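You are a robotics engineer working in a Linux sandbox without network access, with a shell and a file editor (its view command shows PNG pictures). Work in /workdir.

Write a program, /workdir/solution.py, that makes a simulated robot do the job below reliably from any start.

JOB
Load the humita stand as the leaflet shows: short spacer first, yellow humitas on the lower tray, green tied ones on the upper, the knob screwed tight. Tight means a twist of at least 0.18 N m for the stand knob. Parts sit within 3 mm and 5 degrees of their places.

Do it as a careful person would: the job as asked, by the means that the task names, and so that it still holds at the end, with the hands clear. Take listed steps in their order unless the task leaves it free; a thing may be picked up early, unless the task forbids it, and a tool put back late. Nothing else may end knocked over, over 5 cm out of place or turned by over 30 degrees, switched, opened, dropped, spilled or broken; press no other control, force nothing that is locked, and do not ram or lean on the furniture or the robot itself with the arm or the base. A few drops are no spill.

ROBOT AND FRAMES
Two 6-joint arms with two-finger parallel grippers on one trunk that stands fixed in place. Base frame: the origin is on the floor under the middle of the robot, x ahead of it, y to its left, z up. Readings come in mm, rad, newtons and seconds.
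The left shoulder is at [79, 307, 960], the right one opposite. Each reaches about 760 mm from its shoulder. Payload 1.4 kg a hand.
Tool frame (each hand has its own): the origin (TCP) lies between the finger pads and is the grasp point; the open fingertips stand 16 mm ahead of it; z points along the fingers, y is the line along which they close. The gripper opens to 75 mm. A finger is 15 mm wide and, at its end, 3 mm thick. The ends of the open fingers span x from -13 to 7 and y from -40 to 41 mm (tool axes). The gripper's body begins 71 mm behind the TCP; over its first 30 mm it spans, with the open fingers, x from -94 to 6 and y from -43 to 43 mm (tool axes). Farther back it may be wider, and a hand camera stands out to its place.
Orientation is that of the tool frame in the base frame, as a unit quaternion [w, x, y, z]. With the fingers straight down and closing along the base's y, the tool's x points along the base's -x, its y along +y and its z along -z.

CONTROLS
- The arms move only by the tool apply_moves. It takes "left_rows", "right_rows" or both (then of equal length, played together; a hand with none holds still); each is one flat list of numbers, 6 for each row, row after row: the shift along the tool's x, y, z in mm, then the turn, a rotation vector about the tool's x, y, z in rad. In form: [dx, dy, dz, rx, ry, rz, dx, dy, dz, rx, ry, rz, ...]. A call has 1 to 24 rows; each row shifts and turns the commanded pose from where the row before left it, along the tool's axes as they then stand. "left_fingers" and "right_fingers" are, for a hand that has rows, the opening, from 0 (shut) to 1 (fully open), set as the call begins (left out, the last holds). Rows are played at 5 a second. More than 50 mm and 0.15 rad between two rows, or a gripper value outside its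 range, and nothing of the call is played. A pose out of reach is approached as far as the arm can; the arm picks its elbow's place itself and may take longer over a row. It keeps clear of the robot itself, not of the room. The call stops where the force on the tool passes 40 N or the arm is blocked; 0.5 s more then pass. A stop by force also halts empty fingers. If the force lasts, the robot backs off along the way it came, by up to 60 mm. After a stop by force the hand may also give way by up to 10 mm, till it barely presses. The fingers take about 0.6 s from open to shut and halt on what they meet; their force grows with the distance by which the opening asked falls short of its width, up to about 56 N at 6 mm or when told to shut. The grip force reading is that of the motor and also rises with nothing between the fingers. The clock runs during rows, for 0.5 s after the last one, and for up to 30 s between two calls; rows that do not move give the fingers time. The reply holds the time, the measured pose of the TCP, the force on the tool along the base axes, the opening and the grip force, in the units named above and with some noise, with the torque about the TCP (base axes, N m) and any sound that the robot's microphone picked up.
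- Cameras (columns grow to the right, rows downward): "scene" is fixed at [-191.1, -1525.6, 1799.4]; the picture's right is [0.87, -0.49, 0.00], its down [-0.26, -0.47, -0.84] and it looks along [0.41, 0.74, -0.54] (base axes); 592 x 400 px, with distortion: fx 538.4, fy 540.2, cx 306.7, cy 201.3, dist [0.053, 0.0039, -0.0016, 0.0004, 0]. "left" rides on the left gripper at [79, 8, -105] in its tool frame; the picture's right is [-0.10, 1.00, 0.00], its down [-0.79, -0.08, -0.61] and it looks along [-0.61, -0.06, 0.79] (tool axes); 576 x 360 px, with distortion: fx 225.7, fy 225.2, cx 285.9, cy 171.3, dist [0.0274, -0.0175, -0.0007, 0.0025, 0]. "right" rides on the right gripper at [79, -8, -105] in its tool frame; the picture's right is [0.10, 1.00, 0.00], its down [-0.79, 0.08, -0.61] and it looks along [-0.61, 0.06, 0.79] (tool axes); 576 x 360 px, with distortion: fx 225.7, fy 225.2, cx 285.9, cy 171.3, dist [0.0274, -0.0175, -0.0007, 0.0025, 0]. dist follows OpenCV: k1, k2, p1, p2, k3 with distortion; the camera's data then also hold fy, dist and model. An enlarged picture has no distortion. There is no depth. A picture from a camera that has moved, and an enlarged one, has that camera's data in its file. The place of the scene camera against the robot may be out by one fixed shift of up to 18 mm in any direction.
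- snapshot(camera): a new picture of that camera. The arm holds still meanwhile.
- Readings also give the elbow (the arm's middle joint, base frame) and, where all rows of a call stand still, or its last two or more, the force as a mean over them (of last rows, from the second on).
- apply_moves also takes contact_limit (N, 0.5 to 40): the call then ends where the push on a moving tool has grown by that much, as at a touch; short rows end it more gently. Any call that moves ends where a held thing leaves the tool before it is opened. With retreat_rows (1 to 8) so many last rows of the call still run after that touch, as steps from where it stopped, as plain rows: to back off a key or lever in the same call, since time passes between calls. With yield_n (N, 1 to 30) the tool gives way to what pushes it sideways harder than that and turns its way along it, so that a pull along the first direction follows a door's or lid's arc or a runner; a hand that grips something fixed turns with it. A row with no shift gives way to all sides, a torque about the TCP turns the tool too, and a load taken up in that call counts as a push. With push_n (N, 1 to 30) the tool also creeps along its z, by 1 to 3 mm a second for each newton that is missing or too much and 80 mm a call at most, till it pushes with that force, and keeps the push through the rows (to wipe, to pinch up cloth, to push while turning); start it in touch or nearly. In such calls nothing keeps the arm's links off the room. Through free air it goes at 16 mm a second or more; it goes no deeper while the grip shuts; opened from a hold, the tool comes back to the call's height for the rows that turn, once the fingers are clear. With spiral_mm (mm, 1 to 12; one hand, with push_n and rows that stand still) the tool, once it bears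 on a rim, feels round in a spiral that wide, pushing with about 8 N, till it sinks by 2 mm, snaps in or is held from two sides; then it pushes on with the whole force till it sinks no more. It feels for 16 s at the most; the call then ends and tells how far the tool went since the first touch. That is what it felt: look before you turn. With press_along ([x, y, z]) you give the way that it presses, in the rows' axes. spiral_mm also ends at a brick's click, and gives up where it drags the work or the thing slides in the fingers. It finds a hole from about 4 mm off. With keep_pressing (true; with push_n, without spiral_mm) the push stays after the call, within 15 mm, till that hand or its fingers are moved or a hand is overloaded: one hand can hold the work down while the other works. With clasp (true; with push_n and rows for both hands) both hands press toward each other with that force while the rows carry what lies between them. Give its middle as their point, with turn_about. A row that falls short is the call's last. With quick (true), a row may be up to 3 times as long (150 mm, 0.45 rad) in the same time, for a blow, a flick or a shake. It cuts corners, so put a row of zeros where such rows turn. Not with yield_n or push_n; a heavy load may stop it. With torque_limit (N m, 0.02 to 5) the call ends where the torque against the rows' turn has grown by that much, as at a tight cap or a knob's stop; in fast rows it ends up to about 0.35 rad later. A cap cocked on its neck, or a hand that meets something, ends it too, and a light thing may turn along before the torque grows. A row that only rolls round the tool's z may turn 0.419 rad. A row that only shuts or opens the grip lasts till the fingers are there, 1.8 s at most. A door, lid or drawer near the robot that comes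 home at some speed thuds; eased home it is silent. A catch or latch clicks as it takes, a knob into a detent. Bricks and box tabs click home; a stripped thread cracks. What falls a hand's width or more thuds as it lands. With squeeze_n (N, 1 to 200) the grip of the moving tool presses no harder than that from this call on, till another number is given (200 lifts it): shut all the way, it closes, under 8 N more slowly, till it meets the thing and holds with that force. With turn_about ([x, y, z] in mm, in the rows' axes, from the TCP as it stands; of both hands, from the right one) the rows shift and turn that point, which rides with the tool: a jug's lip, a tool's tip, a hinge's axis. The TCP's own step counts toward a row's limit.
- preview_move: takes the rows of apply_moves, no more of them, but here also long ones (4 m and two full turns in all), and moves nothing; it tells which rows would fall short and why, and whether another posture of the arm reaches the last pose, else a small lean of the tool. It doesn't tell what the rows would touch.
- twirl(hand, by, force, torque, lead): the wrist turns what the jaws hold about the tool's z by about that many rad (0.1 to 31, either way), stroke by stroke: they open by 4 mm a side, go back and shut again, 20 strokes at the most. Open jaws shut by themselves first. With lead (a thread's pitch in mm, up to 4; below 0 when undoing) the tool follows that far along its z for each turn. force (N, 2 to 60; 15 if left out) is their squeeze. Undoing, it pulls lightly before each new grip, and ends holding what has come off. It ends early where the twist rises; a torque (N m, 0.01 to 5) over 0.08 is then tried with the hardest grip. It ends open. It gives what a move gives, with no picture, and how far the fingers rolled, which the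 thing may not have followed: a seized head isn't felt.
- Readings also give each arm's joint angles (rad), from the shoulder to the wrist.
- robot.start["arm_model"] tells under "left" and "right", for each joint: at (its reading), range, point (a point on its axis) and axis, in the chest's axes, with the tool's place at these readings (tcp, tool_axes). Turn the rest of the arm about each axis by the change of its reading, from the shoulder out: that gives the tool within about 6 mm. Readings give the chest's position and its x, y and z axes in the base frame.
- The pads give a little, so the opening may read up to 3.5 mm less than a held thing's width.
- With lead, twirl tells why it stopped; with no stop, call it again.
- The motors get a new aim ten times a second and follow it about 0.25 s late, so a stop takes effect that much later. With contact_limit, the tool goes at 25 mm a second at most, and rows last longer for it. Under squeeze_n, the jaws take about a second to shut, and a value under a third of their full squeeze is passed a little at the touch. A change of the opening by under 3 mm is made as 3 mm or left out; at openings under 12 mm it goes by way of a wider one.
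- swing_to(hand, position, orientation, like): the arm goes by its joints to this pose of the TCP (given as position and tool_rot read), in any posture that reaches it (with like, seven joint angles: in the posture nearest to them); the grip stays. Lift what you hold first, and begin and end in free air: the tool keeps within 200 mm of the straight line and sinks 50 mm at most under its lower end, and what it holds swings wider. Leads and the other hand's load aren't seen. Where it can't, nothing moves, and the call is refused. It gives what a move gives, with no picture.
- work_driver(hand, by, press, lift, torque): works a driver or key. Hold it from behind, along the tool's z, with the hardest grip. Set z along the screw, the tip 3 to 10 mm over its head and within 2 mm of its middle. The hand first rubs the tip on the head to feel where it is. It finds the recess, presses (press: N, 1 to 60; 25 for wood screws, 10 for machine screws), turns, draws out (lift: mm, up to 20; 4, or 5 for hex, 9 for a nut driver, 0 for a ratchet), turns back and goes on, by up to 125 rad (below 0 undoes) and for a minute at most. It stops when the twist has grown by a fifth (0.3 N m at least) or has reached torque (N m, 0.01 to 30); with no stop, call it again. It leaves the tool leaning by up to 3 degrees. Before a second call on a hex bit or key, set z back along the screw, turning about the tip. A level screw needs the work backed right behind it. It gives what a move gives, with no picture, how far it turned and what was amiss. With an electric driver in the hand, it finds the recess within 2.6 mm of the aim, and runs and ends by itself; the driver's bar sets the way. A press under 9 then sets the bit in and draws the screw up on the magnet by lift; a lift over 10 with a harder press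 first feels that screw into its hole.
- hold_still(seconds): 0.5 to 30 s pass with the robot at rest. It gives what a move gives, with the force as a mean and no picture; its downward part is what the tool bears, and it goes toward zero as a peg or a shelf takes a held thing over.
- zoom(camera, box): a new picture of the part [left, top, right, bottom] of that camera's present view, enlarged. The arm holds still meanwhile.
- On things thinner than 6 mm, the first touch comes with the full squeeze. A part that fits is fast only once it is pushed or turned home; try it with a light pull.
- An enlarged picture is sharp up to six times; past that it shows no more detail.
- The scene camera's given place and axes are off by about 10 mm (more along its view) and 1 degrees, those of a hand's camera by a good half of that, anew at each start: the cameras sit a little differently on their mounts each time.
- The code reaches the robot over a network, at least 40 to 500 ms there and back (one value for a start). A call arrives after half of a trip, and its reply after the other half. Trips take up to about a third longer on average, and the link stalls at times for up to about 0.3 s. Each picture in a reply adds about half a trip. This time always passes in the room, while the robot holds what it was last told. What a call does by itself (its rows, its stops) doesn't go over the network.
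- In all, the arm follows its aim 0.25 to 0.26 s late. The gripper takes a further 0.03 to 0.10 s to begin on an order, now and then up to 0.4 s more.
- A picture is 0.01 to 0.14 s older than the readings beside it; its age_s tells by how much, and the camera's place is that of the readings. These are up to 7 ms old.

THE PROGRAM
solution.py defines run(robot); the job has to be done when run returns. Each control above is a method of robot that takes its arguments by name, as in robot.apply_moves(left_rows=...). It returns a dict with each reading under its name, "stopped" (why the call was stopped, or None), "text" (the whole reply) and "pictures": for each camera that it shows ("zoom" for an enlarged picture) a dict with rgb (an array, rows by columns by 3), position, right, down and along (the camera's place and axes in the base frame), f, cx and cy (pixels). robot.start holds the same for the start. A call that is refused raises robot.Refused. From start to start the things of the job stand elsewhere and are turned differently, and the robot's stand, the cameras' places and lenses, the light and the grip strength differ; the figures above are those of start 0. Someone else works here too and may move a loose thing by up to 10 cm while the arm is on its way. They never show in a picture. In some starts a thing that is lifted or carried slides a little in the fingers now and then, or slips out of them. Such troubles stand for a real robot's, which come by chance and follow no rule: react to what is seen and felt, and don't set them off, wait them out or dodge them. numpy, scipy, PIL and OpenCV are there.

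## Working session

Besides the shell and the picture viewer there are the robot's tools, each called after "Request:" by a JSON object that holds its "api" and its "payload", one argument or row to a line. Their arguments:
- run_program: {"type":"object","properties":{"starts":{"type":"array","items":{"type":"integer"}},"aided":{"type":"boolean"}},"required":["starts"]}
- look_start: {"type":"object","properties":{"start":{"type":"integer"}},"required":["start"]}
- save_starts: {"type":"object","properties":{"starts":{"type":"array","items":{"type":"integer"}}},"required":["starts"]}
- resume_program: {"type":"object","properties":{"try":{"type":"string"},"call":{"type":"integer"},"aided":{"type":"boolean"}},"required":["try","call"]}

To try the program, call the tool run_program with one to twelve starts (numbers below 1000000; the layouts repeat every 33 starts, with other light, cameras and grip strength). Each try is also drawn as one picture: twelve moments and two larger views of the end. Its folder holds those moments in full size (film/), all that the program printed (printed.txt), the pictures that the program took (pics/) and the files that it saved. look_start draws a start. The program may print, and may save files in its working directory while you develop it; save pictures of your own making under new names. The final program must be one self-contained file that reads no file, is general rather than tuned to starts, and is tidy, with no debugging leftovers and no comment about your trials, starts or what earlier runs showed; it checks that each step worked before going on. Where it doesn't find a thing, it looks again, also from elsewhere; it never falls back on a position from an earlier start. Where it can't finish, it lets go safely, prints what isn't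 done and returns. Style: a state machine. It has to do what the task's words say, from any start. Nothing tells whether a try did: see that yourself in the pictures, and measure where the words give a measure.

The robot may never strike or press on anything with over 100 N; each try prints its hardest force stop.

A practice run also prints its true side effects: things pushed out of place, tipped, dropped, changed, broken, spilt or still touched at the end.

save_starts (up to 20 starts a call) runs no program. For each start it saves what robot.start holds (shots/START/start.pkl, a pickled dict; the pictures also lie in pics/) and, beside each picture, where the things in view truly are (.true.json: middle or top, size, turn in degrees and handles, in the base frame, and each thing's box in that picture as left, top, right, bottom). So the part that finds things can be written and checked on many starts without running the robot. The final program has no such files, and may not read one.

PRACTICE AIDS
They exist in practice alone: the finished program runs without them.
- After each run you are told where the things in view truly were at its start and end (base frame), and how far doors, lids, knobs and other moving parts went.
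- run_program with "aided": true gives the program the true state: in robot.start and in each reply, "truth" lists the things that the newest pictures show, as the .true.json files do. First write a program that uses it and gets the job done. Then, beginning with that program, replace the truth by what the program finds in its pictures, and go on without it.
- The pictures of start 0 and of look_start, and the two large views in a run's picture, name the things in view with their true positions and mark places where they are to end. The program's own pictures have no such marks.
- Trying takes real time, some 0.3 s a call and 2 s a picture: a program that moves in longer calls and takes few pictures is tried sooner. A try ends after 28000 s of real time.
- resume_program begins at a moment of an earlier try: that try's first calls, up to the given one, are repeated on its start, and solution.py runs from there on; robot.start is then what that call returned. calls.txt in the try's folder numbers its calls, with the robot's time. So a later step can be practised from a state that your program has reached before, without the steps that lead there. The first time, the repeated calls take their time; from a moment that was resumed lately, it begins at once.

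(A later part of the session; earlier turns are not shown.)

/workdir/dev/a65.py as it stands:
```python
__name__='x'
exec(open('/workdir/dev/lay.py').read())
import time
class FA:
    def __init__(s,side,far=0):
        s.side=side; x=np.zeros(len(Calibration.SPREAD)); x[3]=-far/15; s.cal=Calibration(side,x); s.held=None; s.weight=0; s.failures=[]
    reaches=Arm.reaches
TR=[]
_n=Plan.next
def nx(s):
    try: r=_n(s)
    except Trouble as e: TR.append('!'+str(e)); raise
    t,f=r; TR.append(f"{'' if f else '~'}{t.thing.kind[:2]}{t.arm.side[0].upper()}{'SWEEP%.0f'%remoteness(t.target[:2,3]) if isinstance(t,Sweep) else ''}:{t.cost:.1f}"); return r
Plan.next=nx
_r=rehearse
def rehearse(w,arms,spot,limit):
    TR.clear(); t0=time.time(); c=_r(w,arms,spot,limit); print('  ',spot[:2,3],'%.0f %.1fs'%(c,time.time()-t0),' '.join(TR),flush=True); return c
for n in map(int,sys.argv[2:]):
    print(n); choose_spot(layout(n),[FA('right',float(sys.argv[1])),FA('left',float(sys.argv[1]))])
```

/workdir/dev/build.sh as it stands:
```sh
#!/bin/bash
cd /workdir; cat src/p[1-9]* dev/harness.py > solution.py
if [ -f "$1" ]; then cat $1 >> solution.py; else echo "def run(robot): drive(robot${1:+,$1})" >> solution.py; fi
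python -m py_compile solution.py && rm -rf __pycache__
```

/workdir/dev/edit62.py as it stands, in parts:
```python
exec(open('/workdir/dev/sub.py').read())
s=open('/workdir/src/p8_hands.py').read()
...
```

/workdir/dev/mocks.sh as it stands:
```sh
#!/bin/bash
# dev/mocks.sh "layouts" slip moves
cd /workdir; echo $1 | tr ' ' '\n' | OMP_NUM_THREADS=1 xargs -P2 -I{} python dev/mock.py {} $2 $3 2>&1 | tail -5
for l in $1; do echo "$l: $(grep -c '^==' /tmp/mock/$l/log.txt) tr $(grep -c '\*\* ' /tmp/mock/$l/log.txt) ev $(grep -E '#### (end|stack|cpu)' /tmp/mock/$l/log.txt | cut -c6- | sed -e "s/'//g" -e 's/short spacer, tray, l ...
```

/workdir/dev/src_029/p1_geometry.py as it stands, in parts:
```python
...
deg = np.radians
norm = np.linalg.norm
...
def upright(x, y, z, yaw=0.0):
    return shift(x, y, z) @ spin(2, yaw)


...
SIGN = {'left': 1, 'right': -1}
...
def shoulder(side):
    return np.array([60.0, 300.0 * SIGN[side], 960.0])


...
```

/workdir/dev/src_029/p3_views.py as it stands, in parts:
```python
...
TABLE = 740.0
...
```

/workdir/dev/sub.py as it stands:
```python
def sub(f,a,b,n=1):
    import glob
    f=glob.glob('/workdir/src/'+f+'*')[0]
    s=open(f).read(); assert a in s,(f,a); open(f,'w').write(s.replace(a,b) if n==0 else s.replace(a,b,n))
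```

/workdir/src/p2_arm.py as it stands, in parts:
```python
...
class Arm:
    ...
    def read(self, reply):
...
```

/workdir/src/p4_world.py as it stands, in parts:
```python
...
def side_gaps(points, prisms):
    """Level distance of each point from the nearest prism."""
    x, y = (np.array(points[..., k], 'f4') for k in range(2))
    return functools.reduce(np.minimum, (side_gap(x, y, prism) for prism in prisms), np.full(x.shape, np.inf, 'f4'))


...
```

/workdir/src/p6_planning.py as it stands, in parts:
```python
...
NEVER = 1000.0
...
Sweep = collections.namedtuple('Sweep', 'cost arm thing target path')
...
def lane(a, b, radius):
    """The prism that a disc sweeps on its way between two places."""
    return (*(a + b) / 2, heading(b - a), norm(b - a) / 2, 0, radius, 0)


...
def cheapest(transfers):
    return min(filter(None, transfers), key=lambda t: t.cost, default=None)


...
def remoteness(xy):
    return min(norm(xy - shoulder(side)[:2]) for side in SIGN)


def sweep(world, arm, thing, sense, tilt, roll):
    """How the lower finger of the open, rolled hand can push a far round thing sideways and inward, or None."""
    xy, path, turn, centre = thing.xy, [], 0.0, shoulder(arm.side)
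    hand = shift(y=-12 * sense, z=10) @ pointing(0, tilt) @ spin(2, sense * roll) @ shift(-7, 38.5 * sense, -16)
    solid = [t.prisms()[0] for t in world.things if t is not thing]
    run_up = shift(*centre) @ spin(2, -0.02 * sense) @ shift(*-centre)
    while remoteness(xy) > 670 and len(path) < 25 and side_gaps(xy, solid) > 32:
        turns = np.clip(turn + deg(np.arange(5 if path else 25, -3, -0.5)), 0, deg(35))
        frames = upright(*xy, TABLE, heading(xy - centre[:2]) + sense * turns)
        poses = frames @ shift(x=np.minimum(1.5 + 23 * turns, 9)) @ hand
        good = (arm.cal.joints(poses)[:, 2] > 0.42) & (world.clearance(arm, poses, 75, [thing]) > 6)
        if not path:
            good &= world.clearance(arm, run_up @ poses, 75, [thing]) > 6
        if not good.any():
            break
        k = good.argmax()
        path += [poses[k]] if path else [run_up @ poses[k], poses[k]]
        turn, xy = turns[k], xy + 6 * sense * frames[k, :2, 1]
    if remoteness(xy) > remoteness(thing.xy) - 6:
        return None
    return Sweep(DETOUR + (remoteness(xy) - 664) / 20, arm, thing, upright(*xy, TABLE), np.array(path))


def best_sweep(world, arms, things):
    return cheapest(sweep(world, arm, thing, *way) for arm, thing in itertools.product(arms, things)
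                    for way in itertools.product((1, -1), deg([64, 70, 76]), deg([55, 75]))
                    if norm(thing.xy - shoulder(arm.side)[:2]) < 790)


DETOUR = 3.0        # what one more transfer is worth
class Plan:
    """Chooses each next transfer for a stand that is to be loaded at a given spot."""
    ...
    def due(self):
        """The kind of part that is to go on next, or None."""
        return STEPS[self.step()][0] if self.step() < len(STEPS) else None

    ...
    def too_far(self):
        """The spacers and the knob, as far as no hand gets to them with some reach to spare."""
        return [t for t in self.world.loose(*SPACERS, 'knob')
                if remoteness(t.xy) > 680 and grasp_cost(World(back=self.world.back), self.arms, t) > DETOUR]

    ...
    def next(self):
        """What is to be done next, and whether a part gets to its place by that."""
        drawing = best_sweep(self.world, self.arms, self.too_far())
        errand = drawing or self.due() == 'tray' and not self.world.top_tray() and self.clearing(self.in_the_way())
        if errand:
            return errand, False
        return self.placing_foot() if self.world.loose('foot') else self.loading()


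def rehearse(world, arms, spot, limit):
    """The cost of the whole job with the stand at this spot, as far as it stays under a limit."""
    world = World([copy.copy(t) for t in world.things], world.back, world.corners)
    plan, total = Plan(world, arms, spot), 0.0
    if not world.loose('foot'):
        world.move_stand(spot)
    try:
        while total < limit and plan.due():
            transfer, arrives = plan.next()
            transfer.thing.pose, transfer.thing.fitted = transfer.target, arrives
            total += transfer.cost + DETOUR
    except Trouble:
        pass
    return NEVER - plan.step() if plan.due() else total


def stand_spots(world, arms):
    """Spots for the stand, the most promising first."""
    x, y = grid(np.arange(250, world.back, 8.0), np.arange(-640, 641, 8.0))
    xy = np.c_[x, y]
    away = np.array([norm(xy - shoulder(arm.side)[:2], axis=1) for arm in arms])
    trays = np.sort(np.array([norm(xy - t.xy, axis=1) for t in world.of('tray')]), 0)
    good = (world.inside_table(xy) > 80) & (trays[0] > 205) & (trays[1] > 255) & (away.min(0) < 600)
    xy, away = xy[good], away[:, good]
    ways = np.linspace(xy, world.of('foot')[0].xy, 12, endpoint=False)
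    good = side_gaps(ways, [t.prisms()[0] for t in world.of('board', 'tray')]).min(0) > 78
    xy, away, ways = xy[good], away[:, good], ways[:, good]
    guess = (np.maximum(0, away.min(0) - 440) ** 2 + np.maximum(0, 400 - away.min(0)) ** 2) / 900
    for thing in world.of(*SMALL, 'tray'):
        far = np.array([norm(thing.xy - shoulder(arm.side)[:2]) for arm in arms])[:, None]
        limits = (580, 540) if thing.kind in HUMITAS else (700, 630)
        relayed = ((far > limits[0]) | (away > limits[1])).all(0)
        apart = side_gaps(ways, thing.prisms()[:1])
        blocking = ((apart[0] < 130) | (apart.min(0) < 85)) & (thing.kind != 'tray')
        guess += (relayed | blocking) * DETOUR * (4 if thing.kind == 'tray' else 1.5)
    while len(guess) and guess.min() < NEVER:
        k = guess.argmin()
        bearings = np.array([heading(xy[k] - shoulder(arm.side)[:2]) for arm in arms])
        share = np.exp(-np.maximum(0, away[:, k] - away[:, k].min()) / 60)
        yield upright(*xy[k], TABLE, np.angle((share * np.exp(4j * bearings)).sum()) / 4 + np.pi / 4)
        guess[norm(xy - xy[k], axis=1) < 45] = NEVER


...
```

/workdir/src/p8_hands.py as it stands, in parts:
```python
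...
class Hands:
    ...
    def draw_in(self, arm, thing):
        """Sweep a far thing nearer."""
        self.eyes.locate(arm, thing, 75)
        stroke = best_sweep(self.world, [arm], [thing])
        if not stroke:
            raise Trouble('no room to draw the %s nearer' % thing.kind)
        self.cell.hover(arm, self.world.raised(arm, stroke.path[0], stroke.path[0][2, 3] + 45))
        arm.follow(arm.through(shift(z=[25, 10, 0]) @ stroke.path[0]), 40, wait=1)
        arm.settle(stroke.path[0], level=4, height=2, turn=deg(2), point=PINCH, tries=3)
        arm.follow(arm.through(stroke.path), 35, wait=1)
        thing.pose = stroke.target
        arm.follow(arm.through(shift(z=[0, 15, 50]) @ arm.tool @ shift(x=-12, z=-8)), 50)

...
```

```bash
cd /workdir && cat > dev/edit63.py <<'E'
exec(open('/workdir/dev/sub.py').read())
sub('p6',"and side_gaps(xy, solid) > 32:","and (not path or side_gaps(xy, solid) > 36):")
sub('p6','''    if remoteness(xy) > remoteness(thing.xy) - 6:
        return None
    return Sweep(DETOUR + (remoteness(xy) - 664) / 20, arm, thing, upright(*xy, TABLE), np.array(path))


def best_sweep(world, arms, things):
    return cheapest(sweep(world, arm, thing, *way) for arm, thing in itertools.product(arms, things)
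                    for way in itertools.product((1, -1), deg([64, 70, 76]), deg([55, 75]))
                    if norm(thing.xy - shoulder(arm.side)[:2]) < 790)
''','''    return Sweep(DETOUR + (remoteness(xy) - 664) / 20, arm, thing, upright(*xy, TABLE), np.array(path))


def best_sweep(world, arms, thing, least):
    """The sweep that brings a thing nearest, or None if none gains the least distance that is asked."""
    best = cheapest(sweep(world, arm, thing, *way) for arm in arms
                    for way in itertools.product((1, -1), deg([64, 70, 76]), deg([55, 75])))
    return best if remoteness(best.target[:2, 3]) < remoteness(thing.xy) - least else None
''')
sub('p6','can push a far round thing sideways and inward, or None."""','can push a far round thing sideways and ever more inward."""')
sub('p6',"""        drawing = best_sweep(self.world, self.arms, self.too_far())
""","""        drawing = cheapest(best_sweep(self.world, self.arms, t, 25 if self.due() == 'short spacer' != t.kind else 6)
                           for t in self.too_far())
""")
sub('p8',"best_sweep(self.world, [arm], [thing])","best_sweep(self.world, [arm], thing, 2)")
sub('p6',"""    while len(guess) and guess.min() < NEVER:
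        k = guess.argmin()
        bearings""","""    for thing in Plan(world, arms, None).too_far():
        lanes = [lane(shoulder(side)[:2], thing.xy, 0) for side in SIGN]
        guess += np.maximum(0, 110 - side_gaps(xy, [min(lanes, key=lambda prism: prism[3])])) / 3
    while len(guess) and guess.min() < NEVER:
        k = guess.argmin()
        bearings""")
E
python dev/edit63.py; dev/build.sh; python dev/a65.py 0 13 4; python dev/a65.py -10 13; python dev/a65.py 10 4 24 31
```

```text
13
   [ 498. -104.] 75 2.6s ~yeL:1.2 ~knR:0.4 foR:0.2 shR:0.2 trL:2.6 ~loRSWEEP739:6.8 ~loLSWEEP683:3.9 yeR:1.1 yeL:0.2 yeL:0.6 yeL:0.2 loL:0.5 trR:2.5 grR:0.3 grR:0.2 grR:0.0 grR:0.1 knR:0.0
   [546. -96.] 997 3.5s ~yeL:1.4 ~knR:0.4 ~shR:0.7 foR:0.2 shR:0.0 trL:2.6 yeR:1.1 yeL:0.3 yeL:0.8 yeL:0.9 !no way to move the long spacer
   [ 522. -144.] 997 2.8s ~yeR:1.0 ~grR:1.0 ~knR:0.3 foR:0.2 shR:0.4 trL:2.6 yeR:0.3 yeL:0.4 yeR:1.0 yeL:2.7 !no way to move the long spacer
   [ 570. -136.] 997 3.7s ~yeR:1.3 ~knR:0.4 ~shR:0.7 foR:0.2 shR:0.0 trL:2.7 yeR:0.7 yeL:0.6 yeR:1.0 ~yeL:0.5 yeR:0.1 !no way to move the long spacer
4
   [546. -64.] 69 5.2s ~grR:0.8 ~yeR:1.0 ~loR:0.4 foR:0.1 shL:0.3 ~knLSWEEP677:3.6 ~knR:1.6 trL:0.0 yeR:0.9 yeL:0.2 yeR:0.0 yeL:0.4 loR:0.0 trR:0.0 grR:1.3 grR:0.7 grR:0.2 grR:0.0 knR:0.1
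   [586. -40.] 998 5.2s ~yeR:1.0 ~loR:0.3 foR:0.1 shL:0.3 ~knLSWEEP682:3.9 ~knR:1.6 trR:0.0 !no way to move the yellow humita
   [ 594. -160.] 996 7.3s ~grR:0.8 ~grR:0.6 ~loR:0.2 foR:0.1 ~shL:0.8 ~knLSWEEP682:3.9 shR:0.0 ~knR:1.0 trR:0.0 yeR:0.9 ~yeL:0.9 yeR:0.8 yeR:0.1 ~yeL:0.7 yeR:0.1 loR:0.0 !no way to move the tray
   [ 586. -104.] 995 5.0s ~grR:0.8 ~yeR:0.6 ~loR:0.7 foR:0.1 shL:0.5 ~knLSWEEP677:3.6 ~knR:1.4 trR:0.0 yeR:1.3 yeL:0.6 yeR:0.1 ~yeL:0.7 yeR:0.6 loR:0.0 trL:0.4 grR:2.5 grL:0.8 grR:0.2
13
   [ 498. -104.] 63 2.4s ~yeL:1.2 ~knR:0.4 foR:0.2 ~loRSWEEP703:4.9 shR:0.1 trR:0.5 yeR:0.9 yeL:0.1 yeL:0.5 yeL:0.2 loR:1.6 trL:0.7 grR:0.3 grR:0.2 grR:0.0 grR:0.1 knR:0.0
   [546. -96.] 994 3.4s ~yeL:1.3 ~knR:0.4 ~shR:0.6 foR:0.2 ~loRSWEEP703:4.9 shR:0.0 trR:0.5 yeR:0.9 yeL:0.3 yeL:0.7 yeL:0.7 loR:1.6 trL:0.7 grR:0.7 grR:0.6 grR:0.0 grR:0.1
   [ 522. -144.] 994 2.7s ~yeR:1.0 ~grR:1.0 ~knR:0.3 foR:0.2 ~loRSWEEP703:4.9 shR:0.1 trR:0.5 yeR:0.2 yeL:0.4 yeR:0.9 yeL:1.2 loR:2.1 trL:0.7 grR:0.3 grR:0.3 grR:0.0 grR:0.1
   [ 570. -136.] 995 4.6s ~yeR:1.3 ~knR:0.4 ~shR:0.5 foR:0.2 ~loRSWEEP703:4.9 shR:0.0 trR:0.5 yeR:0.6 yeL:0.5 yeR:0.9 ~yeL:0.5 yeR:0.2 ~knR:0.5 loR:1.7 trL:1.3 grR:0.7 grR:0.7
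4
   [546. -64.] 78 5.5s ~grR:0.8 ~yeR:1.1 ~loR:0.4 foR:0.1 shL:0.4 ~knLSWEEP707:5.1 ~knRSWEEP665:3.0 ~knL:1.0 trL:0.0 yeR:1.2 yeL:0.3 yeR:0.1 yeL:0.5 loR:0.0 trR:0.0 grR:2.5 grR:0.8 grR:0.2 grR:0.1 knL:0.2
   [586. -40.] 998 4.2s ~yeR:1.0 ~loR:0.3 foR:0.1 shL:0.4 ~knLSWEEP730:6.3 trL:0.0 ~knLSWEEP676:3.6 !no way to move the yellow humita
   [ 594. -160.] 996 5.3s ~grR:0.8 ~grR:0.6 ~loR:0.3 foR:0.2 ~shL:0.9 ~knLSWEEP698:4.7 shR:0.0 trR:0.0 yeR:1.1 yeL:2.3 yeR:0.1 ~yeL:0.5 yeR:0.1 loR:0.0 !no way to move the tray
   [ 586. -104.] 994 4.6s ~grR:0.9 ~yeR:0.7 ~loR:0.7 foR:0.2 shL:1.1 ~knLSWEEP698:4.7 trR:0.0 yeR:2.4 yeL:0.8 yeR:0.1 ~yeL:0.7 yeR:0.6 loR:0.0 trL:1.5 grR:8.8 grL:0.8 grR:0.3 grR:0.1
24
   [ 570. -104.] 77 3.7s ~grR:1.1 ~yeL:1.5 ~shR:0.3 foR:0.6 shR:0.0 trR:0.6 yeR:1.1 yeL:0.5 yeR:0.8 ~yeL:0.9 yeR:0.3 loL:7.9 trL:1.1 grR:2.3 grR:1.0 grR:0.1 grR:0.1 knL:2.9
   [ 618. -128.] 998 3.1s ~grR:1.2 ~shR:0.2 foR:0.6 shR:0.0 trR:0.6 !no way to move the yellow humita
   [ 642. -176.] 998 1.4s ~grR:1.3 foR:0.6 shR:0.0 trR:0.6 !no way to move the yellow humita
   [610. -80.] 998 5.3s ~grR:1.3 ~yeL:1.6 ~shR:0.2 ~knL:0.7 ~loL:9.1 foR:0.6 shR:0.1 trR:0.6 !no way to move the yellow humita
31
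   [434.   0.] 54 1.4s ~yeL:0.5 ~grR:0.6 foL:0.1 shL:0.1 trL:0.0 yeL:0.3 yeL:0.1 yeL:0.0 yeL:0.0 loL:1.7 trR:0.0 grR:0.5 grR:0.0 grR:0.2 grR:0.1 knR:1.4
   [474.  32.] 994 2.6s ~yeL:0.5 ~grR:0.6 ~loL:3.6 foL:0.1 shL:0.1 trR:0.0 yeL:0.5 yeL:0.2 yeL:0.0 yeL:0.0 loL:0.0 trL:0.0 grL:1.0 grR:0.1 grR:0.4 grR:0.1
   [522. 104.] 53 1.7s ~loL:3.6 foL:0.1 shL:0.1 trL:0.0 yeL:0.5 yeR:0.3 yeL:0.0 yeL:0.0 loL:0.0 trR:0.0 grL:0.7 grR:0.4 grL:0.9 grR:1.2 knL:0.2
   [482. -24.] 994 3.3s ~yeR:0.4 ~grR:0.6 ~knR:0.7 foL:0.1 shL:0.1 trR:0.0 yeR:0.6 yeL:0.0 yeL:0.3 yeL:0.0 loL:1.9 trL:0.0 grR:0.9 grR:0.4 grR:0.0 grR:0.0
```

```bash
cd /workdir && FAR=0 dev/mocks.sh "4 13" 0 0; for l in 4 13; do grep -E '^== (sw|sq)|Trouble' /tmp/mock/$l/log.txt | cut -c1-130 | head -14; done; FAR=-8 dev/mocks.sh "37 46" 0 0;  for l in 37 46; do grep -E '^== (sw|sq)|Trouble' /tmp/mock/$l/log.txt | cut -c1-130 | head -14; done
```

```text
4: 20 tr 0 ev end call 711 t=1339 real 83 done True troubles 0 stack [ALL] [y36 0.5, y36 0.5, y36 0.3, y36 0.1, g102 0.5, g102 0.8, g102 0.8, g102 0.2] knob [22] cpu 83 rss 300

13: 21 tr 0 ev end call 760 t=1412 real 79 done True troubles 0 stack [ALL] [y36 0.9, y36 0.3, y36 0.4, y36 0.4, g102 0.3, g102 0.5, g102 0.5, g102 0.4] knob [23] cpu 79 rss 284

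== sweep knob left [766.7  85.3] to [676.6 -24.9] 25
== square left tilt 50 miss -3.27 
== sweep long spacer right [ 789.2 -113.9] to [735.9   6.4] 23
== sweep long spacer left [737.7   1.8] to [727.1 143.1] 25
== square left tilt 50 miss 1.26 
== square right tilt 40 miss -0.91 
37: 21 tr 0 ev end call 735 t=1391 real 91 done True troubles 0 stack [ALL] [y36 0.4, y36 0.6, y36 0.3, y36 0.3, g102 0.9, g102 1.0, g102 0.8, g102 0.7] knob [25] cpu 90 rss 297

46: 21 tr 0 ev end call 789 t=1460 real 84 done True troubles 0 stack [ALL] [y36 0.9, y36 0.4, y36 0.4, y36 0.1, g102 1.0, g102 0.1, g102 0.3, g102 0.4] knob [23] cpu 84 rss 302

== sweep knob left [757.9  87.4] to [660.4 -15.4] 25
== square left tilt 50 miss -0.93 
== square right tilt 40 miss -1.09 
== sweep long spacer right [ 780.9 -114.3] to [743.5 -39.3] 15
== sweep long spacer right [745.  -44.7] to [717.8   8.7] 11
== sweep long spacer left [719.1   2.8] to [704.3 126.2] 22
== square left tilt 50 miss -1.11 
== square left tilt 40 miss 2.77 
```

```bash
cd /workdir && dev/build.sh && tail -1 solution.py && rm -rf dev/src_033 && cp -r src dev/src_033
```

```text
def run(robot): drive(robot)
```

Request:
{"api": "run_program", "payload": {
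  "starts": [70,79,66,81,90,71,73,74,67,68,69,72],
  "aided": true
}}

```text
start 70: the program ran to its end; ended at 2166 s after 1037 calls; force stops 0; side effects: none; picture: runs/034_start70/film.png
truly, at the start (base frame, mm): steamer stand foot middle [641.0, -61.0, 813.0], turned 178.0 degrees; short spacer middle [689.0, 75.0, 751.0], turned 138.0 degrees; steamer tray middle [676.0, 265.0, 755.0], turned -93.0 degrees; cheese humita middle [420.0, 235.0, 758.0], turned 178.0 degrees; cheese humita middle [481.0, -24.0, 756.0], turned 89.0 degrees; cheese humita middle [422.0, 147.0, 758.0], turned 23.0 degrees; cheese humita middle [422.0, 312.0, 758.0], turned -178.0 degrees; long spacer middle [532.0, -87.0, 758.0], turned 96.0 degrees; steamer tray middle [673.0, -352.0, 755.0], turned -94.0 degrees; sweet humita middle [429.0, -156.0, 758.0], turned -166.0 degrees; sweet humita middle [454.0, -255.0, 758.0], turned -8.0 degrees; sweet humita middle [449.0, -333.0, 758.0], turned -2.0 degrees; sweet humita middle [453.0, -419.0, 758.0], turned 75.0 degrees; stand knob middle [766.0, 86.0, 756.0], turned 44.0 degrees; sweet humita board middle [451.0, -294.0, 743.0], turned -94.0 degrees; cheese humita board middle [463.0, 176.0, 743.0], turned -87.0 degrees
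truly, at the end (base frame, mm): steamer stand foot middle [530.0, -64.0, 813.0], turned 166.0 degrees; short spacer middle [530.0, -64.0, 765.0], turned 128.0 degrees; steamer tray middle [530.0, -64.0, 791.0], turned -104.0 degrees; cheese humita middle [512.0, -136.0, 791.0], turned 166.0 degrees; cheese humita middle [601.0, -82.0, 791.0], turned 78.0 degrees; cheese humita middle [546.0, 8.0, 791.0], turned -13.0 degrees; cheese humita middle [459.0, -45.0, 791.0], turned 76.0 degrees; long spacer middle [529.0, -64.0, 824.0], turned 98.0 degrees; steamer tray middle [530.0, -64.0, 857.0], turned -104.0 degrees; sweet humita middle [548.0, 8.0, 857.0], turned 167.0 degrees; sweet humita middle [602.0, -82.0, 857.0], turned 75.0 degrees; sweet humita middle [457.0, -46.0, 857.0], turned 76.0 degrees; sweet humita middle [513.0, -135.0, 857.0], turned 166.0 degrees; stand knob middle [530.0, -64.0, 888.0], turned -6.0 degrees; sweet humita board middle [451.0, -294.0, 743.0], turned -94.0 degrees; cheese humita board middle [463.0, 176.0, 743.0], turned -87.0 degrees

start 79: the program ran to its end; ended at 1496 s after 887 calls; force stops 0; side effects: none; picture: runs/034_start79/film.png
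truly, at the start (base frame, mm): steamer stand foot middle [727.0, -225.0, 813.0], turned -97.0 degrees; short spacer middle [693.0, -96.0, 751.0], turned 33.0 degrees; steamer tray middle [734.0, 109.0, 755.0], turned 101.0 degrees; cheese humita middle [479.0, -41.0, 756.0], turned 83.0 degrees; cheese humita middle [502.0, 111.0, 758.0], turned -10.0 degrees; cheese humita middle [511.0, 189.0, 758.0], turned -4.0 degrees; cheese humita middle [520.0, 306.0, 758.0], turned 177.0 degrees; long spacer middle [789.0, -114.0, 758.0], turned 31.0 degrees; steamer tray middle [720.0, -498.0, 755.0], turned -95.0 degrees; sweet humita middle [516.0, -293.0, 758.0], turned 1.0 degrees; sweet humita middle [514.0, -371.0, 758.0], turned -6.0 degrees; sweet humita middle [511.0, -449.0, 758.0], turned 0.0 degrees; sweet humita middle [517.0, -557.0, 758.0], turned -166.0 degrees; stand knob middle [576.0, -177.0, 756.0], turned -97.0 degrees; cheese humita board middle [507.0, 150.0, 743.0], turned -96.0 degrees; sweet humita board middle [513.0, -410.0, 743.0], turned -92.0 degrees
truly, at the end (base frame, mm): steamer stand foot middle [484.0, -95.0, 813.0], turned -108.0 degrees; short spacer middle [484.0, -95.0, 765.0], turned 24.0 degrees; steamer tray middle [484.0, -95.0, 791.0], turned 72.0 degrees; cheese humita middle [555.0, -119.0, 791.0], turned 72.0 degrees; cheese humita middle [461.0, -165.0, 791.0], turned -18.0 degrees; cheese humita middle [413.0, -72.0, 791.0], turned -107.0 degrees; cheese humita middle [507.0, -25.0, 791.0], turned 160.0 degrees; long spacer middle [789.0, -114.0, 758.0], turned 31.0 degrees; steamer tray middle [720.0, -498.0, 755.0], turned -95.0 degrees; sweet humita middle [516.0, -293.0, 758.0], turned 1.0 degrees; sweet humita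 middle [514.0, -371.0, 758.0], turned -6.0 degrees; sweet humita middle [511.0, -449.0, 758.0], turned 0.0 degrees; sweet humita middle [517.0, -557.0, 758.0], turned -166.0 degrees; stand knob middle [450.0, -628.0, 756.0], turned -157.0 degrees; sweet humita board middle [513.0, -410.0, 743.0], turned -92.0 degrees

start 66: the program ran to its end; ended at 1606 s after 1128 calls; force stops 0; side effects: none; picture: runs/034_start66/film.png
truly, at the start (base frame, mm): steamer stand foot middle [722.0, -109.0, 813.0], turned 55.0 degrees; short spacer middle [568.0, -55.0, 751.0], turned 159.0 degrees; steamer tray middle [693.0, 148.0, 755.0], turned -177.0 degrees; cheese humita middle [470.0, -10.0, 758.0], turned 1.0 degrees; cheese humita middle [473.0, 68.0, 758.0], turned -6.0 degrees; cheese humita middle [476.0, 146.0, 758.0], turned 0.0 degrees; cheese humita middle [432.0, 259.0, 758.0], turned -63.0 degrees; long spacer middle [562.0, -199.0, 758.0], turned -172.0 degrees; steamer tray middle [697.0, -520.0, 755.0], turned 5.0 degrees; sweet humita middle [561.0, -280.0, 756.0], turned 4.0 degrees; sweet humita middle [427.0, -145.0, 752.0], turned -138.0 degrees; sweet humita middle [485.0, -436.0, 758.0], turned 10.0 degrees; sweet humita middle [468.0, -582.0, 757.0], turned -85.0 degrees; stand knob middle [577.0, -127.0, 756.0], turned -70.0 degrees; cheese humita board middle [474.0, 107.0, 743.0], turned -92.0 degrees; sweet humita board middle [480.0, -398.0, 743.0], turned -82.0 degrees
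truly, at the end (base frame, mm): steamer stand foot middle [446.0, -155.0, 813.0], turned 29.0 degrees; steamer tray middle [446.0, -155.0, 791.0], turned 119.0 degrees; cheese humita middle [409.0, -90.0, 791.0], turned 30.0 degrees; cheese humita middle [511.0, -120.0, 791.0], turned -61.0 degrees; cheese humita middle [481.0, -221.0, 791.0], turned 30.0 degrees; cheese humita middle [379.0, -191.0, 796.0], turned -61.0 degrees; long spacer middle [447.0, -155.0, 824.0], turned -172.0 degrees; steamer tray middle [446.0, -155.0, 857.0], turned 30.0 degrees; sweet humita middle [558.0, -279.0, 756.0], turned 4.0 degrees; sweet humita middle [510.0, -118.0, 857.0], turned 120.0 degrees; sweet humita middle [483.0, -220.0, 857.0], turned 30.0 degrees; sweet humita middle [409.0, -90.0, 857.0], turned 30.0 degrees; stand knob middle [563.0, -1.0, 756.0], turned -55.0 degrees; sweet humita board middle [480.0, -398.0, 743.0], turned -82.0 degrees

start 81: the program ran to its end; ended at 1459 s after 876 calls; force stops 0; side effects: none; picture: runs/034_start81/film.png
truly, at the start (base frame, mm): steamer stand foot middle [720.0, -47.0, 813.0], turned 162.0 degrees; short spacer middle [595.0, -62.0, 751.0], turned -130.0 degrees; steamer tray middle [716.0, 382.0, 755.0], turned -176.0 degrees; cheese humita middle [649.0, 131.0, 752.0], turned 120.0 degrees; cheese humita middle [451.0, 227.0, 758.0], turned -5.0 degrees; cheese humita middle [498.0, 336.0, 758.0], turned 151.0 degrees; cheese humita middle [437.0, 446.0, 756.0], turned -157.0 degrees; long spacer middle [473.0, -50.0, 758.0], turned -119.0 degrees; steamer tray middle [698.0, -315.0, 755.0], turned -93.0 degrees; sweet humita middle [485.0, 114.0, 758.0], turned -15.0 degrees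; sweet humita middle [439.0, -139.0, 758.0], turned 87.0 degrees; sweet humita middle [535.0, -501.0, 752.0], turned -168.0 degrees; sweet humita middle [488.0, -327.0, 758.0], turned -97.0 degrees; stand knob middle [514.0, 23.0, 756.0], turned -137.0 degrees; sweet humita board middle [462.0, -245.0, 743.0], turned -90.0 degrees; cheese humita board middle [451.0, 266.0, 743.0], turned -91.0 degrees
truly, at the end (base frame, mm): steamer stand foot middle [451.0, 26.0, 813.0], turned -177.0 degrees; steamer tray middle [451.0, 26.0, 857.0], turned 94.0 degrees; cheese humita middle [376.0, 22.0, 792.0], turned 92.0 degrees; cheese humita middle [456.0, -49.0, 791.0], turned 3.0 degrees; cheese humita middle [447.0, 100.0, 791.0], turned -177.0 degrees; cheese humita middle [523.0, 30.0, 791.0], turned 94.0 degrees; long spacer middle [452.0, 26.0, 824.0], turned -99.0 degrees; steamer tray middle [451.0, 26.0, 791.0], turned -87.0 degrees; sweet humita middle [527.0, 30.0, 857.0], turned -86.0 degrees; sweet humita middle [456.0, -47.0, 857.0], turned 4.0 degrees; sweet humita middle [448.0, 100.0, 857.0], turned -176.0 degrees; sweet humita middle [376.0, 22.0, 857.0], turned -86.0 degrees; stand knob middle [451.0, 26.0, 888.0], turned -125.0 degrees; cheese humita board middle [451.0, 266.0, 743.0], turned -91.0 degrees; sweet humita board middle [462.0, -245.0, 743.0], turned -90.0 degrees

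start 90: the program ran to its end; ended at 2928 s after 1771 calls; force stops 17, the hardest at 40 N; side effects: none; picture: runs/034_start90/film.png
truly, at the start (base frame, mm): steamer stand foot middle [723.0, -137.0, 813.0], turned 140.0 degrees; short spacer middle [560.0, -107.0, 751.0], turned -45.0 degrees; steamer tray middle [731.0, 227.0, 755.0], turned -86.0 degrees; cheese humita middle [499.0, 19.0, 758.0], turned -3.0 degrees; cheese humita middle [506.0, 97.0, 758.0], turned -10.0 degrees; cheese humita middle [525.0, 369.0, 752.0], turned 167.0 degrees; cheese humita middle [466.0, 199.0, 758.0], turned -133.0 degrees; long spacer middle [700.0, 26.0, 758.0], turned -71.0 degrees; steamer tray middle [719.0, -380.0, 755.0], turned -87.0 degrees; sweet humita middle [492.0, -151.0, 756.0], turned 89.0 degrees; sweet humita middle [493.0, -310.0, 758.0], turned 16.0 degrees; sweet humita middle [512.0, -384.0, 758.0], turned 2.0 degrees; sweet humita middle [522.0, -495.0, 758.0], turned -13.0 degrees; stand knob middle [629.0, 32.0, 756.0], turned -103.0 degrees; sweet humita board middle [512.0, -345.0, 743.0], turned -90.0 degrees; cheese humita board middle [510.0, 136.0, 743.0], turned -96.0 degrees
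truly, at the end (base frame, mm): steamer stand foot middle [607.0, -112.0, 813.0], turned 156.0 degrees; short spacer middle [607.0, -112.0, 765.0], turned -39.0 degrees; steamer tray middle [607.0, -112.0, 857.0], turned -115.0 degrees; cheese humita middle [578.0, -180.0, 791.0], turned -23.0 degrees; cheese humita middle [637.0, -43.0, 791.0], turned -24.0 degrees; cheese humita middle [539.0, -82.0, 791.0], turned -113.0 degrees; cheese humita middle [676.0, -142.0, 791.0], turned -114.0 degrees; steamer tray middle [608.0, -112.0, 791.0], turned -24.0 degrees; sweet humita middle [642.0, -46.0, 862.0], turned -24.0 degrees; sweet humita middle [674.0, -144.0, 857.0], turned 65.0 degrees; sweet humita middle [538.0, -81.0, 857.0], turned 67.0 degrees; sweet humita middle [578.0, -180.0, 857.0], turned -24.0 degrees; stand knob middle [565.0, -119.0, 863.0], turned 126.0 degrees; sweet humita board middle [512.0, -345.0, 743.0], turned -90.0 degrees

start 71: the program ran to its end; ended at 2268 s after 1276 calls; force stops 0; side effects: none; picture: runs/034_start71/film.png
truly, at the start (base frame, mm): steamer stand foot middle [718.0, -111.0, 813.0], turned 50.0 degrees; short spacer middle [586.0, -112.0, 751.0], turned -147.0 degrees; steamer tray middle [669.0, 163.0, 755.0], turned -89.0 degrees; cheese humita middle [466.0, 224.0, 758.0], turned -2.0 degrees; cheese humita middle [460.0, 144.0, 758.0], turned -6.0 degrees; cheese humita middle [490.0, 316.0, 758.0], turned -104.0 degrees; cheese humita middle [403.0, 304.0, 757.0], turned 76.0 degrees; long spacer middle [464.0, -39.0, 758.0], turned 58.0 degrees; steamer tray middle [686.0, -428.0, 755.0], turned -95.0 degrees; sweet humita middle [396.0, -105.0, 752.0], turned -86.0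 degrees; sweet humita middle [478.0, -299.0, 758.0], turned -7.0 degrees; sweet humita middle [473.0, -377.0, 758.0], turned -1.0 degrees; sweet humita middle [489.0, -472.0, 758.0], turned -118.0 degrees; stand knob middle [538.0, -59.0, 756.0], turned 9.0 degrees; cheese humita board middle [461.0, 183.0, 743.0], turned -92.0 degrees; sweet humita board middle [476.0, -338.0, 743.0], turned -93.0 degrees
truly, at the end (base frame, mm): steamer stand foot middle [443.0, -92.0, 813.0], turned 76.0 degrees; steamer tray middle [443.0, -92.0, 791.0], turned -104.0 degrees; cheese humita middle [460.0, -21.0, 791.0], turned -15.0 degrees; cheese humita middle [515.0, -112.0, 791.0], turned 76.0 degrees; cheese humita middle [423.0, -163.0, 791.0], turned 166.0 degrees; cheese humita middle [371.0, -74.0, 791.0], turned -104.0 degrees; long spacer middle [443.0, -93.0, 824.0], turned 64.0 degrees; steamer tray middle [442.0, -92.0, 857.0], turned -14.0 degrees; sweet humita middle [425.0, -165.0, 857.0], turned 166.0 degrees; sweet humita middle [462.0, -18.0, 857.0], turned -17.0 degrees; sweet humita middle [515.0, -110.0, 857.0], turned 76.0 degrees; sweet humita middle [370.0, -74.0, 857.0], turned -104.0 degrees; stand knob middle [415.0, -46.0, 867.0], turned 91.0 degrees; sweet humita board middle [476.0, -338.0, 743.0], turned -93.0 degrees; cheese humita board middle [461.0, 183.0, 743.0], turned -92.0 degrees

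start 73: the program ran to its end; ended at 1456 s after 852 calls; force stops 0; side effects: none; picture: runs/034_start73/film.png
truly, at the start (base frame, mm): steamer stand foot middle [713.0, 62.0, 813.0], turned 109.0 degrees; short spacer middle [456.0, 20.0, 751.0], turned 116.0 degrees; steamer tray middle [693.0, 318.0, 755.0], turned -94.0 degrees; cheese humita middle [459.0, 146.0, 758.0], turned 5.0 degrees; cheese humita middle [446.0, 261.0, 758.0], turned 98.0 degrees; cheese humita middle [565.0, 127.0, 752.0], turned -96.0 degrees; cheese humita middle [439.0, 406.0, 758.0], turned -137.0 degrees; long spacer middle [704.0, -212.0, 758.0], turned 42.0 degrees; steamer tray middle [666.0, -404.0, 755.0], turned -84.0 degrees; sweet humita middle [451.0, -95.0, 758.0], turned -59.0 degrees; sweet humita middle [453.0, -228.0, 758.0], turned 56.0 degrees; sweet humita middle [642.0, -84.0, 752.0], turned 158.0 degrees; sweet humita middle [443.0, -435.0, 756.0], turned -124.0 degrees; stand knob middle [564.0, 28.0, 756.0], turned -94.0 degrees; sweet humita board middle [453.0, -237.0, 743.0], turned -88.0 degrees; cheese humita board middle [456.0, 263.0, 743.0], turned -88.0 degrees
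truly, at the end (base frame, mm): steamer stand foot middle [447.0, 9.0, 813.0], turned 92.0 degrees; short spacer middle [447.0, 8.0, 765.0], turned 101.0 degrees; steamer tray middle [447.0, 9.0, 791.0], turned -88.0 degrees; cheese humita middle [521.0, 12.0, 791.0], turned -88.0 degrees; cheese humita middle [373.0, 9.0, 791.0], turned 92.0 degrees; cheese humita middle [449.0, -65.0, 791.0], turned 2.0 degrees; cheese humita middle [444.0, 84.0, 791.0], turned -178.0 degrees; steamer tray middle [446.0, 10.0, 857.0], turned -88.0 degrees; sweet humita middle [445.0, 83.0, 857.0], turned 1.0 degrees; sweet humita middle [448.0, -65.0, 857.0], turned 2.0 degrees; sweet humita middle [520.0, 11.0, 857.0], turned -88.0 degrees; sweet humita middle [371.0, 8.0, 857.0], turned 92.0 degrees; stand knob middle [447.0, 9.0, 888.0], turned -49.0 degrees; cheese humita board middle [456.0, 263.0, 743.0], turned -88.0 degrees; sweet humita board middle [453.0, -237.0, 743.0], turned -88.0 degrees

start 74: the program ran to its end; ended at 1876 s after 999 calls; force stops 0; side effects: none; picture: runs/034_start74/film.png
truly, at the start (base frame, mm): steamer stand foot middle [714.0, -121.0, 813.0], turned -136.0 degrees; short spacer middle [548.0, -201.0, 751.0], turned 100.0 degrees; steamer tray middle [674.0, 139.0, 755.0], turned -2.0 degrees; cheese humita middle [465.0, -60.0, 758.0], turned 4.0 degrees; cheese humita middle [464.0, 18.0, 758.0], turned -3.0 degrees; cheese humita middle [462.0, 96.0, 758.0], turned 3.0 degrees; cheese humita middle [457.0, 228.0, 756.0], turned -178.0 degrees; long spacer middle [578.0, -104.0, 758.0], turned 21.0 degrees; steamer tray middle [687.0, -455.0, 755.0], turned -101.0 degrees; sweet humita middle [469.0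, -382.0, 758.0], turned -128.0 degrees; sweet humita middle [721.0, -269.0, 752.0], turned 4.0 degrees; sweet humita middle [555.0, -686.0, 752.0], turned -22.0 degrees; sweet humita middle [457.0, -505.0, 758.0], turned -3.0 degrees; stand knob middle [520.0, -143.0, 756.0], turned -69.0 degrees; sweet humita board middle [459.0, -388.0, 743.0], turned -91.0 degrees; cheese humita board middle [463.0, 57.0, 743.0], turned -89.0 degrees
truly, at the end (base frame, mm): steamer stand foot middle [600.0, -270.0, 813.0], turned -42.0 degrees; short spacer middle [600.0, -269.0, 765.0], turned 78.0 degrees; steamer tray middle [599.0, -270.0, 857.0], turned -43.0 degrees; cheese humita middle [648.0, -215.0, 791.0], turned -42.0 degrees; cheese humita middle [653.0, -319.0, 791.0], turned 48.0 degrees; cheese humita middle [543.0, -220.0, 791.0], turned 48.0 degrees; cheese humita middle [548.0, -324.0, 791.0], turned 138.0 degrees; long spacer middle [599.0, -269.0, 824.0], turned 23.0 degrees; steamer tray middle [599.0, -270.0, 791.0], turned -42.0 degrees; sweet humita middle [651.0, -215.0, 857.0], turned 137.0 degrees; sweet humita middle [652.0, -321.0, 857.0], turned 47.0 degrees; sweet humita middle [547.0, -323.0, 857.0], turned -43.0 degrees; sweet humita middle [546.0, -218.0, 857.0], turned 47.0 degrees; stand knob middle [600.0, -270.0, 888.0], turned -60.0 degrees; sweet humita board middle [459.0, -387.0, 743.0], turned -91.0 degrees

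start 67: the program ran to its end; ended at 1303 s after 704 calls; force stops 0; side effects: none; picture: runs/034_start67/film.png
truly, at the start (base frame, mm): steamer stand foot middle [636.0, 22.0, 813.0], turned -95.0 degrees; short spacer middle [453.0, 82.0, 751.0], turned 162.0 degrees; steamer tray middle [566.0, 255.0, 755.0], turned -90.0 degrees; cheese humita middle [372.0, -38.0, 752.0], turned -25.0 degrees; cheese humita middle [364.0, 72.0, 758.0], turned 154.0 degrees; cheese humita middle [492.0, -3.0, 752.0], turned -20.0 degrees; cheese humita middle [345.0, 307.0, 758.0], turned 0.0 degrees; long spacer middle [534.0, -207.0, 758.0], turned 97.0 degrees; steamer tray middle [586.0, -363.0, 755.0], turned -88.0 degrees; sweet humita middle [437.0, -567.0, 752.0], turned 130.0 degrees; sweet humita middle [354.0, -235.0, 758.0], turned 2.0 degrees; sweet humita middle [362.0, -312.0, 758.0], turned 8.0 degrees; sweet humita middle [371.0, -390.0, 758.0], turned 4.0 degrees; stand knob middle [492.0, -115.0, 756.0], turned 38.0 degrees; sweet humita board middle [358.0, -274.0, 743.0], turned -84.0 degrees; cheese humita board middle [349.0, 190.0, 743.0], turned -88.0 degrees
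truly, at the end (base frame, mm): steamer stand foot middle [505.0, -60.0, 813.0], turned -102.0 degrees; short spacer middle [506.0, -59.0, 765.0], turned 145.0 degrees; steamer tray middle [505.0, -60.0, 791.0], turned -103.0 degrees; cheese humita middle [577.0, -77.0, 791.0], turned -103.0 degrees; cheese humita middle [489.0, -133.0, 791.0], turned 167.0 degrees; cheese humita middle [432.0, -43.0, 791.0], turned -103.0 degrees; cheese humita middle [522.0, 12.0, 791.0], turned -13.0 degrees; long spacer middle [505.0, -59.0, 824.0], turned 37.0 degrees; steamer tray middle [505.0, -60.0, 857.0], turned -12.0 degrees; sweet humita middle [577.0, -75.0, 857.0], turned -102.0 degrees; sweet humita middle [520.0, 13.0, 857.0], turned -12.0 degrees; sweet humita middle [490.0, -133.0, 857.0], turned -12.0 degrees; sweet humita middle [431.0, -44.0, 857.0], turned 78.0 degrees; stand knob middle [505.0, -60.0, 888.0], turned 82.0 degrees; sweet humita board middle [358.0, -274.0, 743.0], turned -84.0 degrees; cheese humita board middle [349.0, 190.0, 743.0], turned -88.0 degrees

start 68: the program ran to its end; ended at 1217 s after 701 calls; force stops 0; side effects: none; picture: runs/034_start68/film.png
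truly, at the start (base frame, mm): steamer stand foot middle [565.0, 66.0, 813.0], turned 171.0 degrees; short spacer middle [447.0, 116.0, 751.0], turned -148.0 degrees; steamer tray middle [568.0, 306.0, 755.0], turned -80.0 degrees; cheese humita middle [331.0, -140.0, 758.0], turned -56.0 degrees; cheese humita middle [340.0, 236.0, 758.0], turned 28.0 degrees; cheese humita middle [344.0, 341.0, 758.0], turned -24.0 degrees; cheese humita middle [370.0, 473.0, 752.0], turned -64.0 degrees; long spacer middle [621.0, -90.0, 758.0], turned -65.0 degrees; steamer tray middle [591.0, -331.0, 755.0], turned -87.0 degrees; sweet humita middle [500.0, -115.0, 752.0], turned -96.0 degrees; sweet humita middle [323.0, 3.0, 752.0], turned 107.0 degrees; sweet humita middle [365.0, -265.0, 758.0], turned 4.0 degrees; sweet humita middle [338.0, -385.0, 758.0], turned -47.0 degrees; stand knob middle [398.0, 3.0, 756.0], turned 147.0 degrees; sweet humita board middle [363.0, -226.0, 743.0], turned -88.0 degrees; cheese humita board middle [362.0, 245.0, 743.0], turned -90.0 degrees
truly, at the end (base frame, mm): steamer stand foot middle [507.0, 107.0, 813.0], turned -162.0 degrees; short spacer middle [507.0, 107.0, 765.0], turned -163.0 degrees; steamer tray middle [507.0, 107.0, 791.0], turned -73.0 degrees; cheese humita middle [577.0, 129.0, 791.0], turned -73.0 degrees; cheese humita middle [485.0, 177.0, 791.0], turned 17.0 degrees; cheese humita middle [530.0, 38.0, 791.0], turned 17.0 degrees; cheese humita middle [436.0, 85.0, 791.0], turned 110.0 degrees; steamer tray middle [507.0, 107.0, 857.0], turned -72.0 degrees; sweet humita middle [484.0, 177.0, 857.0], turned -162.0 degrees; sweet humita middle [577.0, 129.0, 857.0], turned 108.0 degrees; sweet humita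 middle [529.0, 35.0, 857.0], turned 14.0 degrees; sweet humita middle [436.0, 83.0, 857.0], turned 111.0 degrees; stand knob middle [507.0, 107.0, 888.0], turned 159.0 degrees; cheese humita board middle [362.0, 245.0, 743.0], turned -90.0 degrees; sweet humita board middle [363.0, -226.0, 743.0], turned -88.0 degrees

start 69: the program ran to its end; ended at 1676 s after 965 calls; force stops 0; side effects: none; picture: runs/034_start69/film.png
truly, at the start (base frame, mm): steamer stand foot middle [614.0, -54.0, 813.0], turned -162.0 degrees; short spacer middle [456.0, -36.0, 751.0], turned -15.0 degrees; steamer tray middle [647.0, 299.0, 755.0], turned 95.0 degrees; cheese humita middle [379.0, 56.0, 758.0], turned -145.0 degrees; cheese humita middle [407.0, 183.0, 758.0], turned -2.0 degrees; cheese humita middle [403.0, 261.0, 758.0], turned 4.0 degrees; cheese humita middle [418.0, 365.0, 758.0], turned 54.0 degrees; long spacer middle [544.0, 139.0, 758.0], turned 78.0 degrees; steamer tray middle [639.0, -428.0, 755.0], turned 99.0 degrees; sweet humita middle [397.0, -140.0, 758.0], turned 8.0 degrees; sweet humita middle [342.0, -331.0, 754.0], turned 94.0 degrees; sweet humita middle [424.0, -314.0, 758.0], turned 115.0 degrees; sweet humita middle [413.0, -457.0, 756.0], turned 106.0 degrees; stand knob middle [535.0, -243.0, 756.0], turned -168.0 degrees; sweet humita board middle [407.0, -256.0, 743.0], turned -85.0 degrees; cheese humita board middle [405.0, 222.0, 743.0], turned -88.0 degrees
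truly, at the end (base frame, mm): steamer stand foot middle [560.0, 88.0, 813.0], turned -161.0 degrees; short spacer middle [559.0, 89.0, 765.0], turned 29.0 degrees; steamer tray middle [560.0, 88.0, 791.0], turned 108.0 degrees; cheese humita middle [581.0, 18.0, 791.0], turned -161.0 degrees; cheese humita middle [488.0, 65.0, 791.0], turned -71.0 degrees; cheese humita middle [535.0, 158.0, 791.0], turned 19.0 degrees; cheese humita middle [629.0, 114.0, 791.0], turned -71.0 degrees; long spacer middle [559.0, 89.0, 824.0], turned 67.0 degrees; steamer tray middle [560.0, 88.0, 857.0], turned 109.0 degrees; sweet humita middle [630.0, 112.0, 857.0], turned -70.0 degrees; sweet humita middle [489.0, 62.0, 857.0], turned 109.0 degrees; sweet humita middle [536.0, 158.0, 857.0], turned -161.0 degrees; sweet humita middle [585.0, 16.0, 857.0], turned -161.0 degrees; stand knob middle [560.0, 88.0, 888.0], turned -113.0 degrees; sweet humita board middle [407.0, -256.0, 743.0], turned -85.0 degrees; cheese humita board middle [405.0, 222.0, 743.0], turned -88.0 degrees

start 72: the program ran to its end; ended at 1816 s after 970 calls; force stops 0; side effects: none; picture: runs/034_start72/film.png
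truly, at the start (base frame, mm): steamer stand foot middle [623.0, 19.0, 813.0], turned 115.0 degrees; short spacer middle [695.0, -117.0, 751.0], turned -55.0 degrees; steamer tray middle [626.0, 290.0, 755.0], turned -92.0 degrees; cheese humita middle [357.0, 59.0, 756.0], turned 97.0 degrees; cheese humita middle [417.0, 175.0, 758.0], turned -30.0 degrees; cheese humita middle [419.0, 284.0, 758.0], turned 2.0 degrees; cheese humita middle [427.0, 455.0, 752.0], turned -176.0 degrees; long spacer middle [592.0, -108.0, 758.0], turned -16.0 degrees; steamer tray middle [617.0, -321.0, 755.0], turned -97.0 degrees; sweet humita middle [426.0, -129.0, 758.0], turned 177.0 degrees; sweet humita middle [405.0, -211.0, 758.0], turned -4.0 degrees; sweet humita middle [405.0, -289.0, 758.0], turned 2.0 degrees; sweet humita middle [376.0, -417.0, 758.0], turned -110.0 degrees; stand knob middle [437.0, 40.0, 756.0], turned -29.0 degrees; sweet humita board middle [405.0, -250.0, 743.0], turned -90.0 degrees; cheese humita board middle [419.0, 245.0, 743.0], turned -90.0 degrees
truly, at the end (base frame, mm): steamer stand foot middle [538.0, -90.0, 813.0], turned 71.0 degrees; steamer tray middle [538.0, -91.0, 857.0], turned -109.0 degrees; cheese humita middle [609.0, -115.0, 791.0], turned 70.0 degrees; cheese humita middle [563.0, -22.0, 791.0], turned -20.0 degrees; cheese humita middle [469.0, -65.0, 791.0], turned -110.0 degrees; cheese humita middle [512.0, -160.0, 791.0], turned 160.0 degrees; steamer tray middle [538.0, -90.0, 791.0], turned -20.0 degrees; sweet humita middle [513.0, -161.0, 857.0], turned 161.0 degrees; sweet humita middle [608.0, -115.0, 857.0], turned 71.0 degrees; sweet humita middle [562.0, -20.0, 857.0], turned -19.0 degrees; sweet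 humita middle [468.0, -65.0, 857.0], turned -109.0 degrees; stand knob middle [538.0, -90.0, 888.0], turned 63.0 degrees; cheese humita board middle [419.0, 245.0, 743.0], turned -90.0 degrees; sweet humita board middle [405.0, -250.0, 743.0], turned -90.0 degrees
```

```bash
cd /workdir && cat dev/cl.sh && for s in 70 79 66 81 90 71 73 74 67 68 69 72; do echo "--- $s $(tail -1 runs/034_start$s/log.txt)"; grep -E 'Trouble|EXC|Not done' runs/034_start$s/log.txt | cut -c1-90 | uniq -c | sed 's/  */ /g;s/Trouble: //' | paste -sd';' | cut -c1-900; done
```

```text
#!/bin/bash
# condensed log
grep -E "^==|Trouble|EXC|POCKET|#### end|#### .*(recover|tighten|review)|things|knob gap|Not done" runs/$1/log.txt | sed -e 's/  */ /g' -e 's/ humita//' -e 's/#### call/#/' -e 's/real.*cpu [0-9]*//' -e 's/\.[0-9]\([] ]\)/\1/g' | cut -c1-${2:-120}
--- 70 #### end call 1037 t=2166 real 3902 done True troubles 2
 1 the short spacer sticks on the rod; 1 the hand does not get to the yellow humita
--- 79 #### end call 887 t=1496 real 2271 done False troubles 15
 1 the yellow humita is not where it was; 14 no way to move the long spacer; 1 Not done: long spacer, tray, green humita, knob, tightening the knob
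--- 66 #### end call 1128 t=1606 real 2599 done False troubles 15
 1 the hand does not get to the foot; 1 no free way for the right arm; 13 no way to move the green humita; 1 Not done: green humita, knob, tightening the knob
--- 81 #### end call 876 t=1459 real 2930 done True troubles 1
 1 the long spacer is not where it was
--- 90 #### end call 1771 t=2928 real 4761 done False troubles 15
 1 the right arm was stopped: stopped in row 6 (right hand): the force on the tool p; 4 a pose is out of reach; 1 the right arm was stopped: stopped in row 8 (right hand): the force on the tool p; 1 a pose is out of reach; 1 the right arm was stopped: stopped in row 10 (right hand): the force on the tool ; 1 a pose is out of reach; 1 the right arm was stopped: stopped in row 9 (right hand): the force on the tool p; 2 the green humita is not in the hand; 1 the hand does not get to the knob; 1 the knob is not on its seat; 1 the knob is not in the hand; 1 Not done: knob, tightening the knob
--- 71 #### end call 1276 t=2268 real 3575 done False troubles 15
 1 the yellow humita is not in the hand; 1 the knob is not on its seat; 13 no way to move the knob; 1 Not done: knob, tightening the knob
--- 73 #### end call 852 t=1456 real 2692 done True troubles 1
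 1 the green humita is not in the hand
--- 74 #### end call 999 t=1875 real 3533 done True troubles 2
 1 the yellow humita is not in the hand; 1 the tray is not in the hand
--- 67 #### end call 704 t=1303 real 2583 done True troubles 0

--- 68 #### end call 701 t=1217 real 2337 done True troubles 0

--- 69 #### end call 965 t=1676 real 3228 done True troubles 2
 1 the foot is not where it was; 1 the short spacer sticks on the rod
--- 72 #### end call 970 t=1816 real 3370 done True troubles 3
 1 the tray is not in the hand; 2 the yellow humita is not in the hand
```

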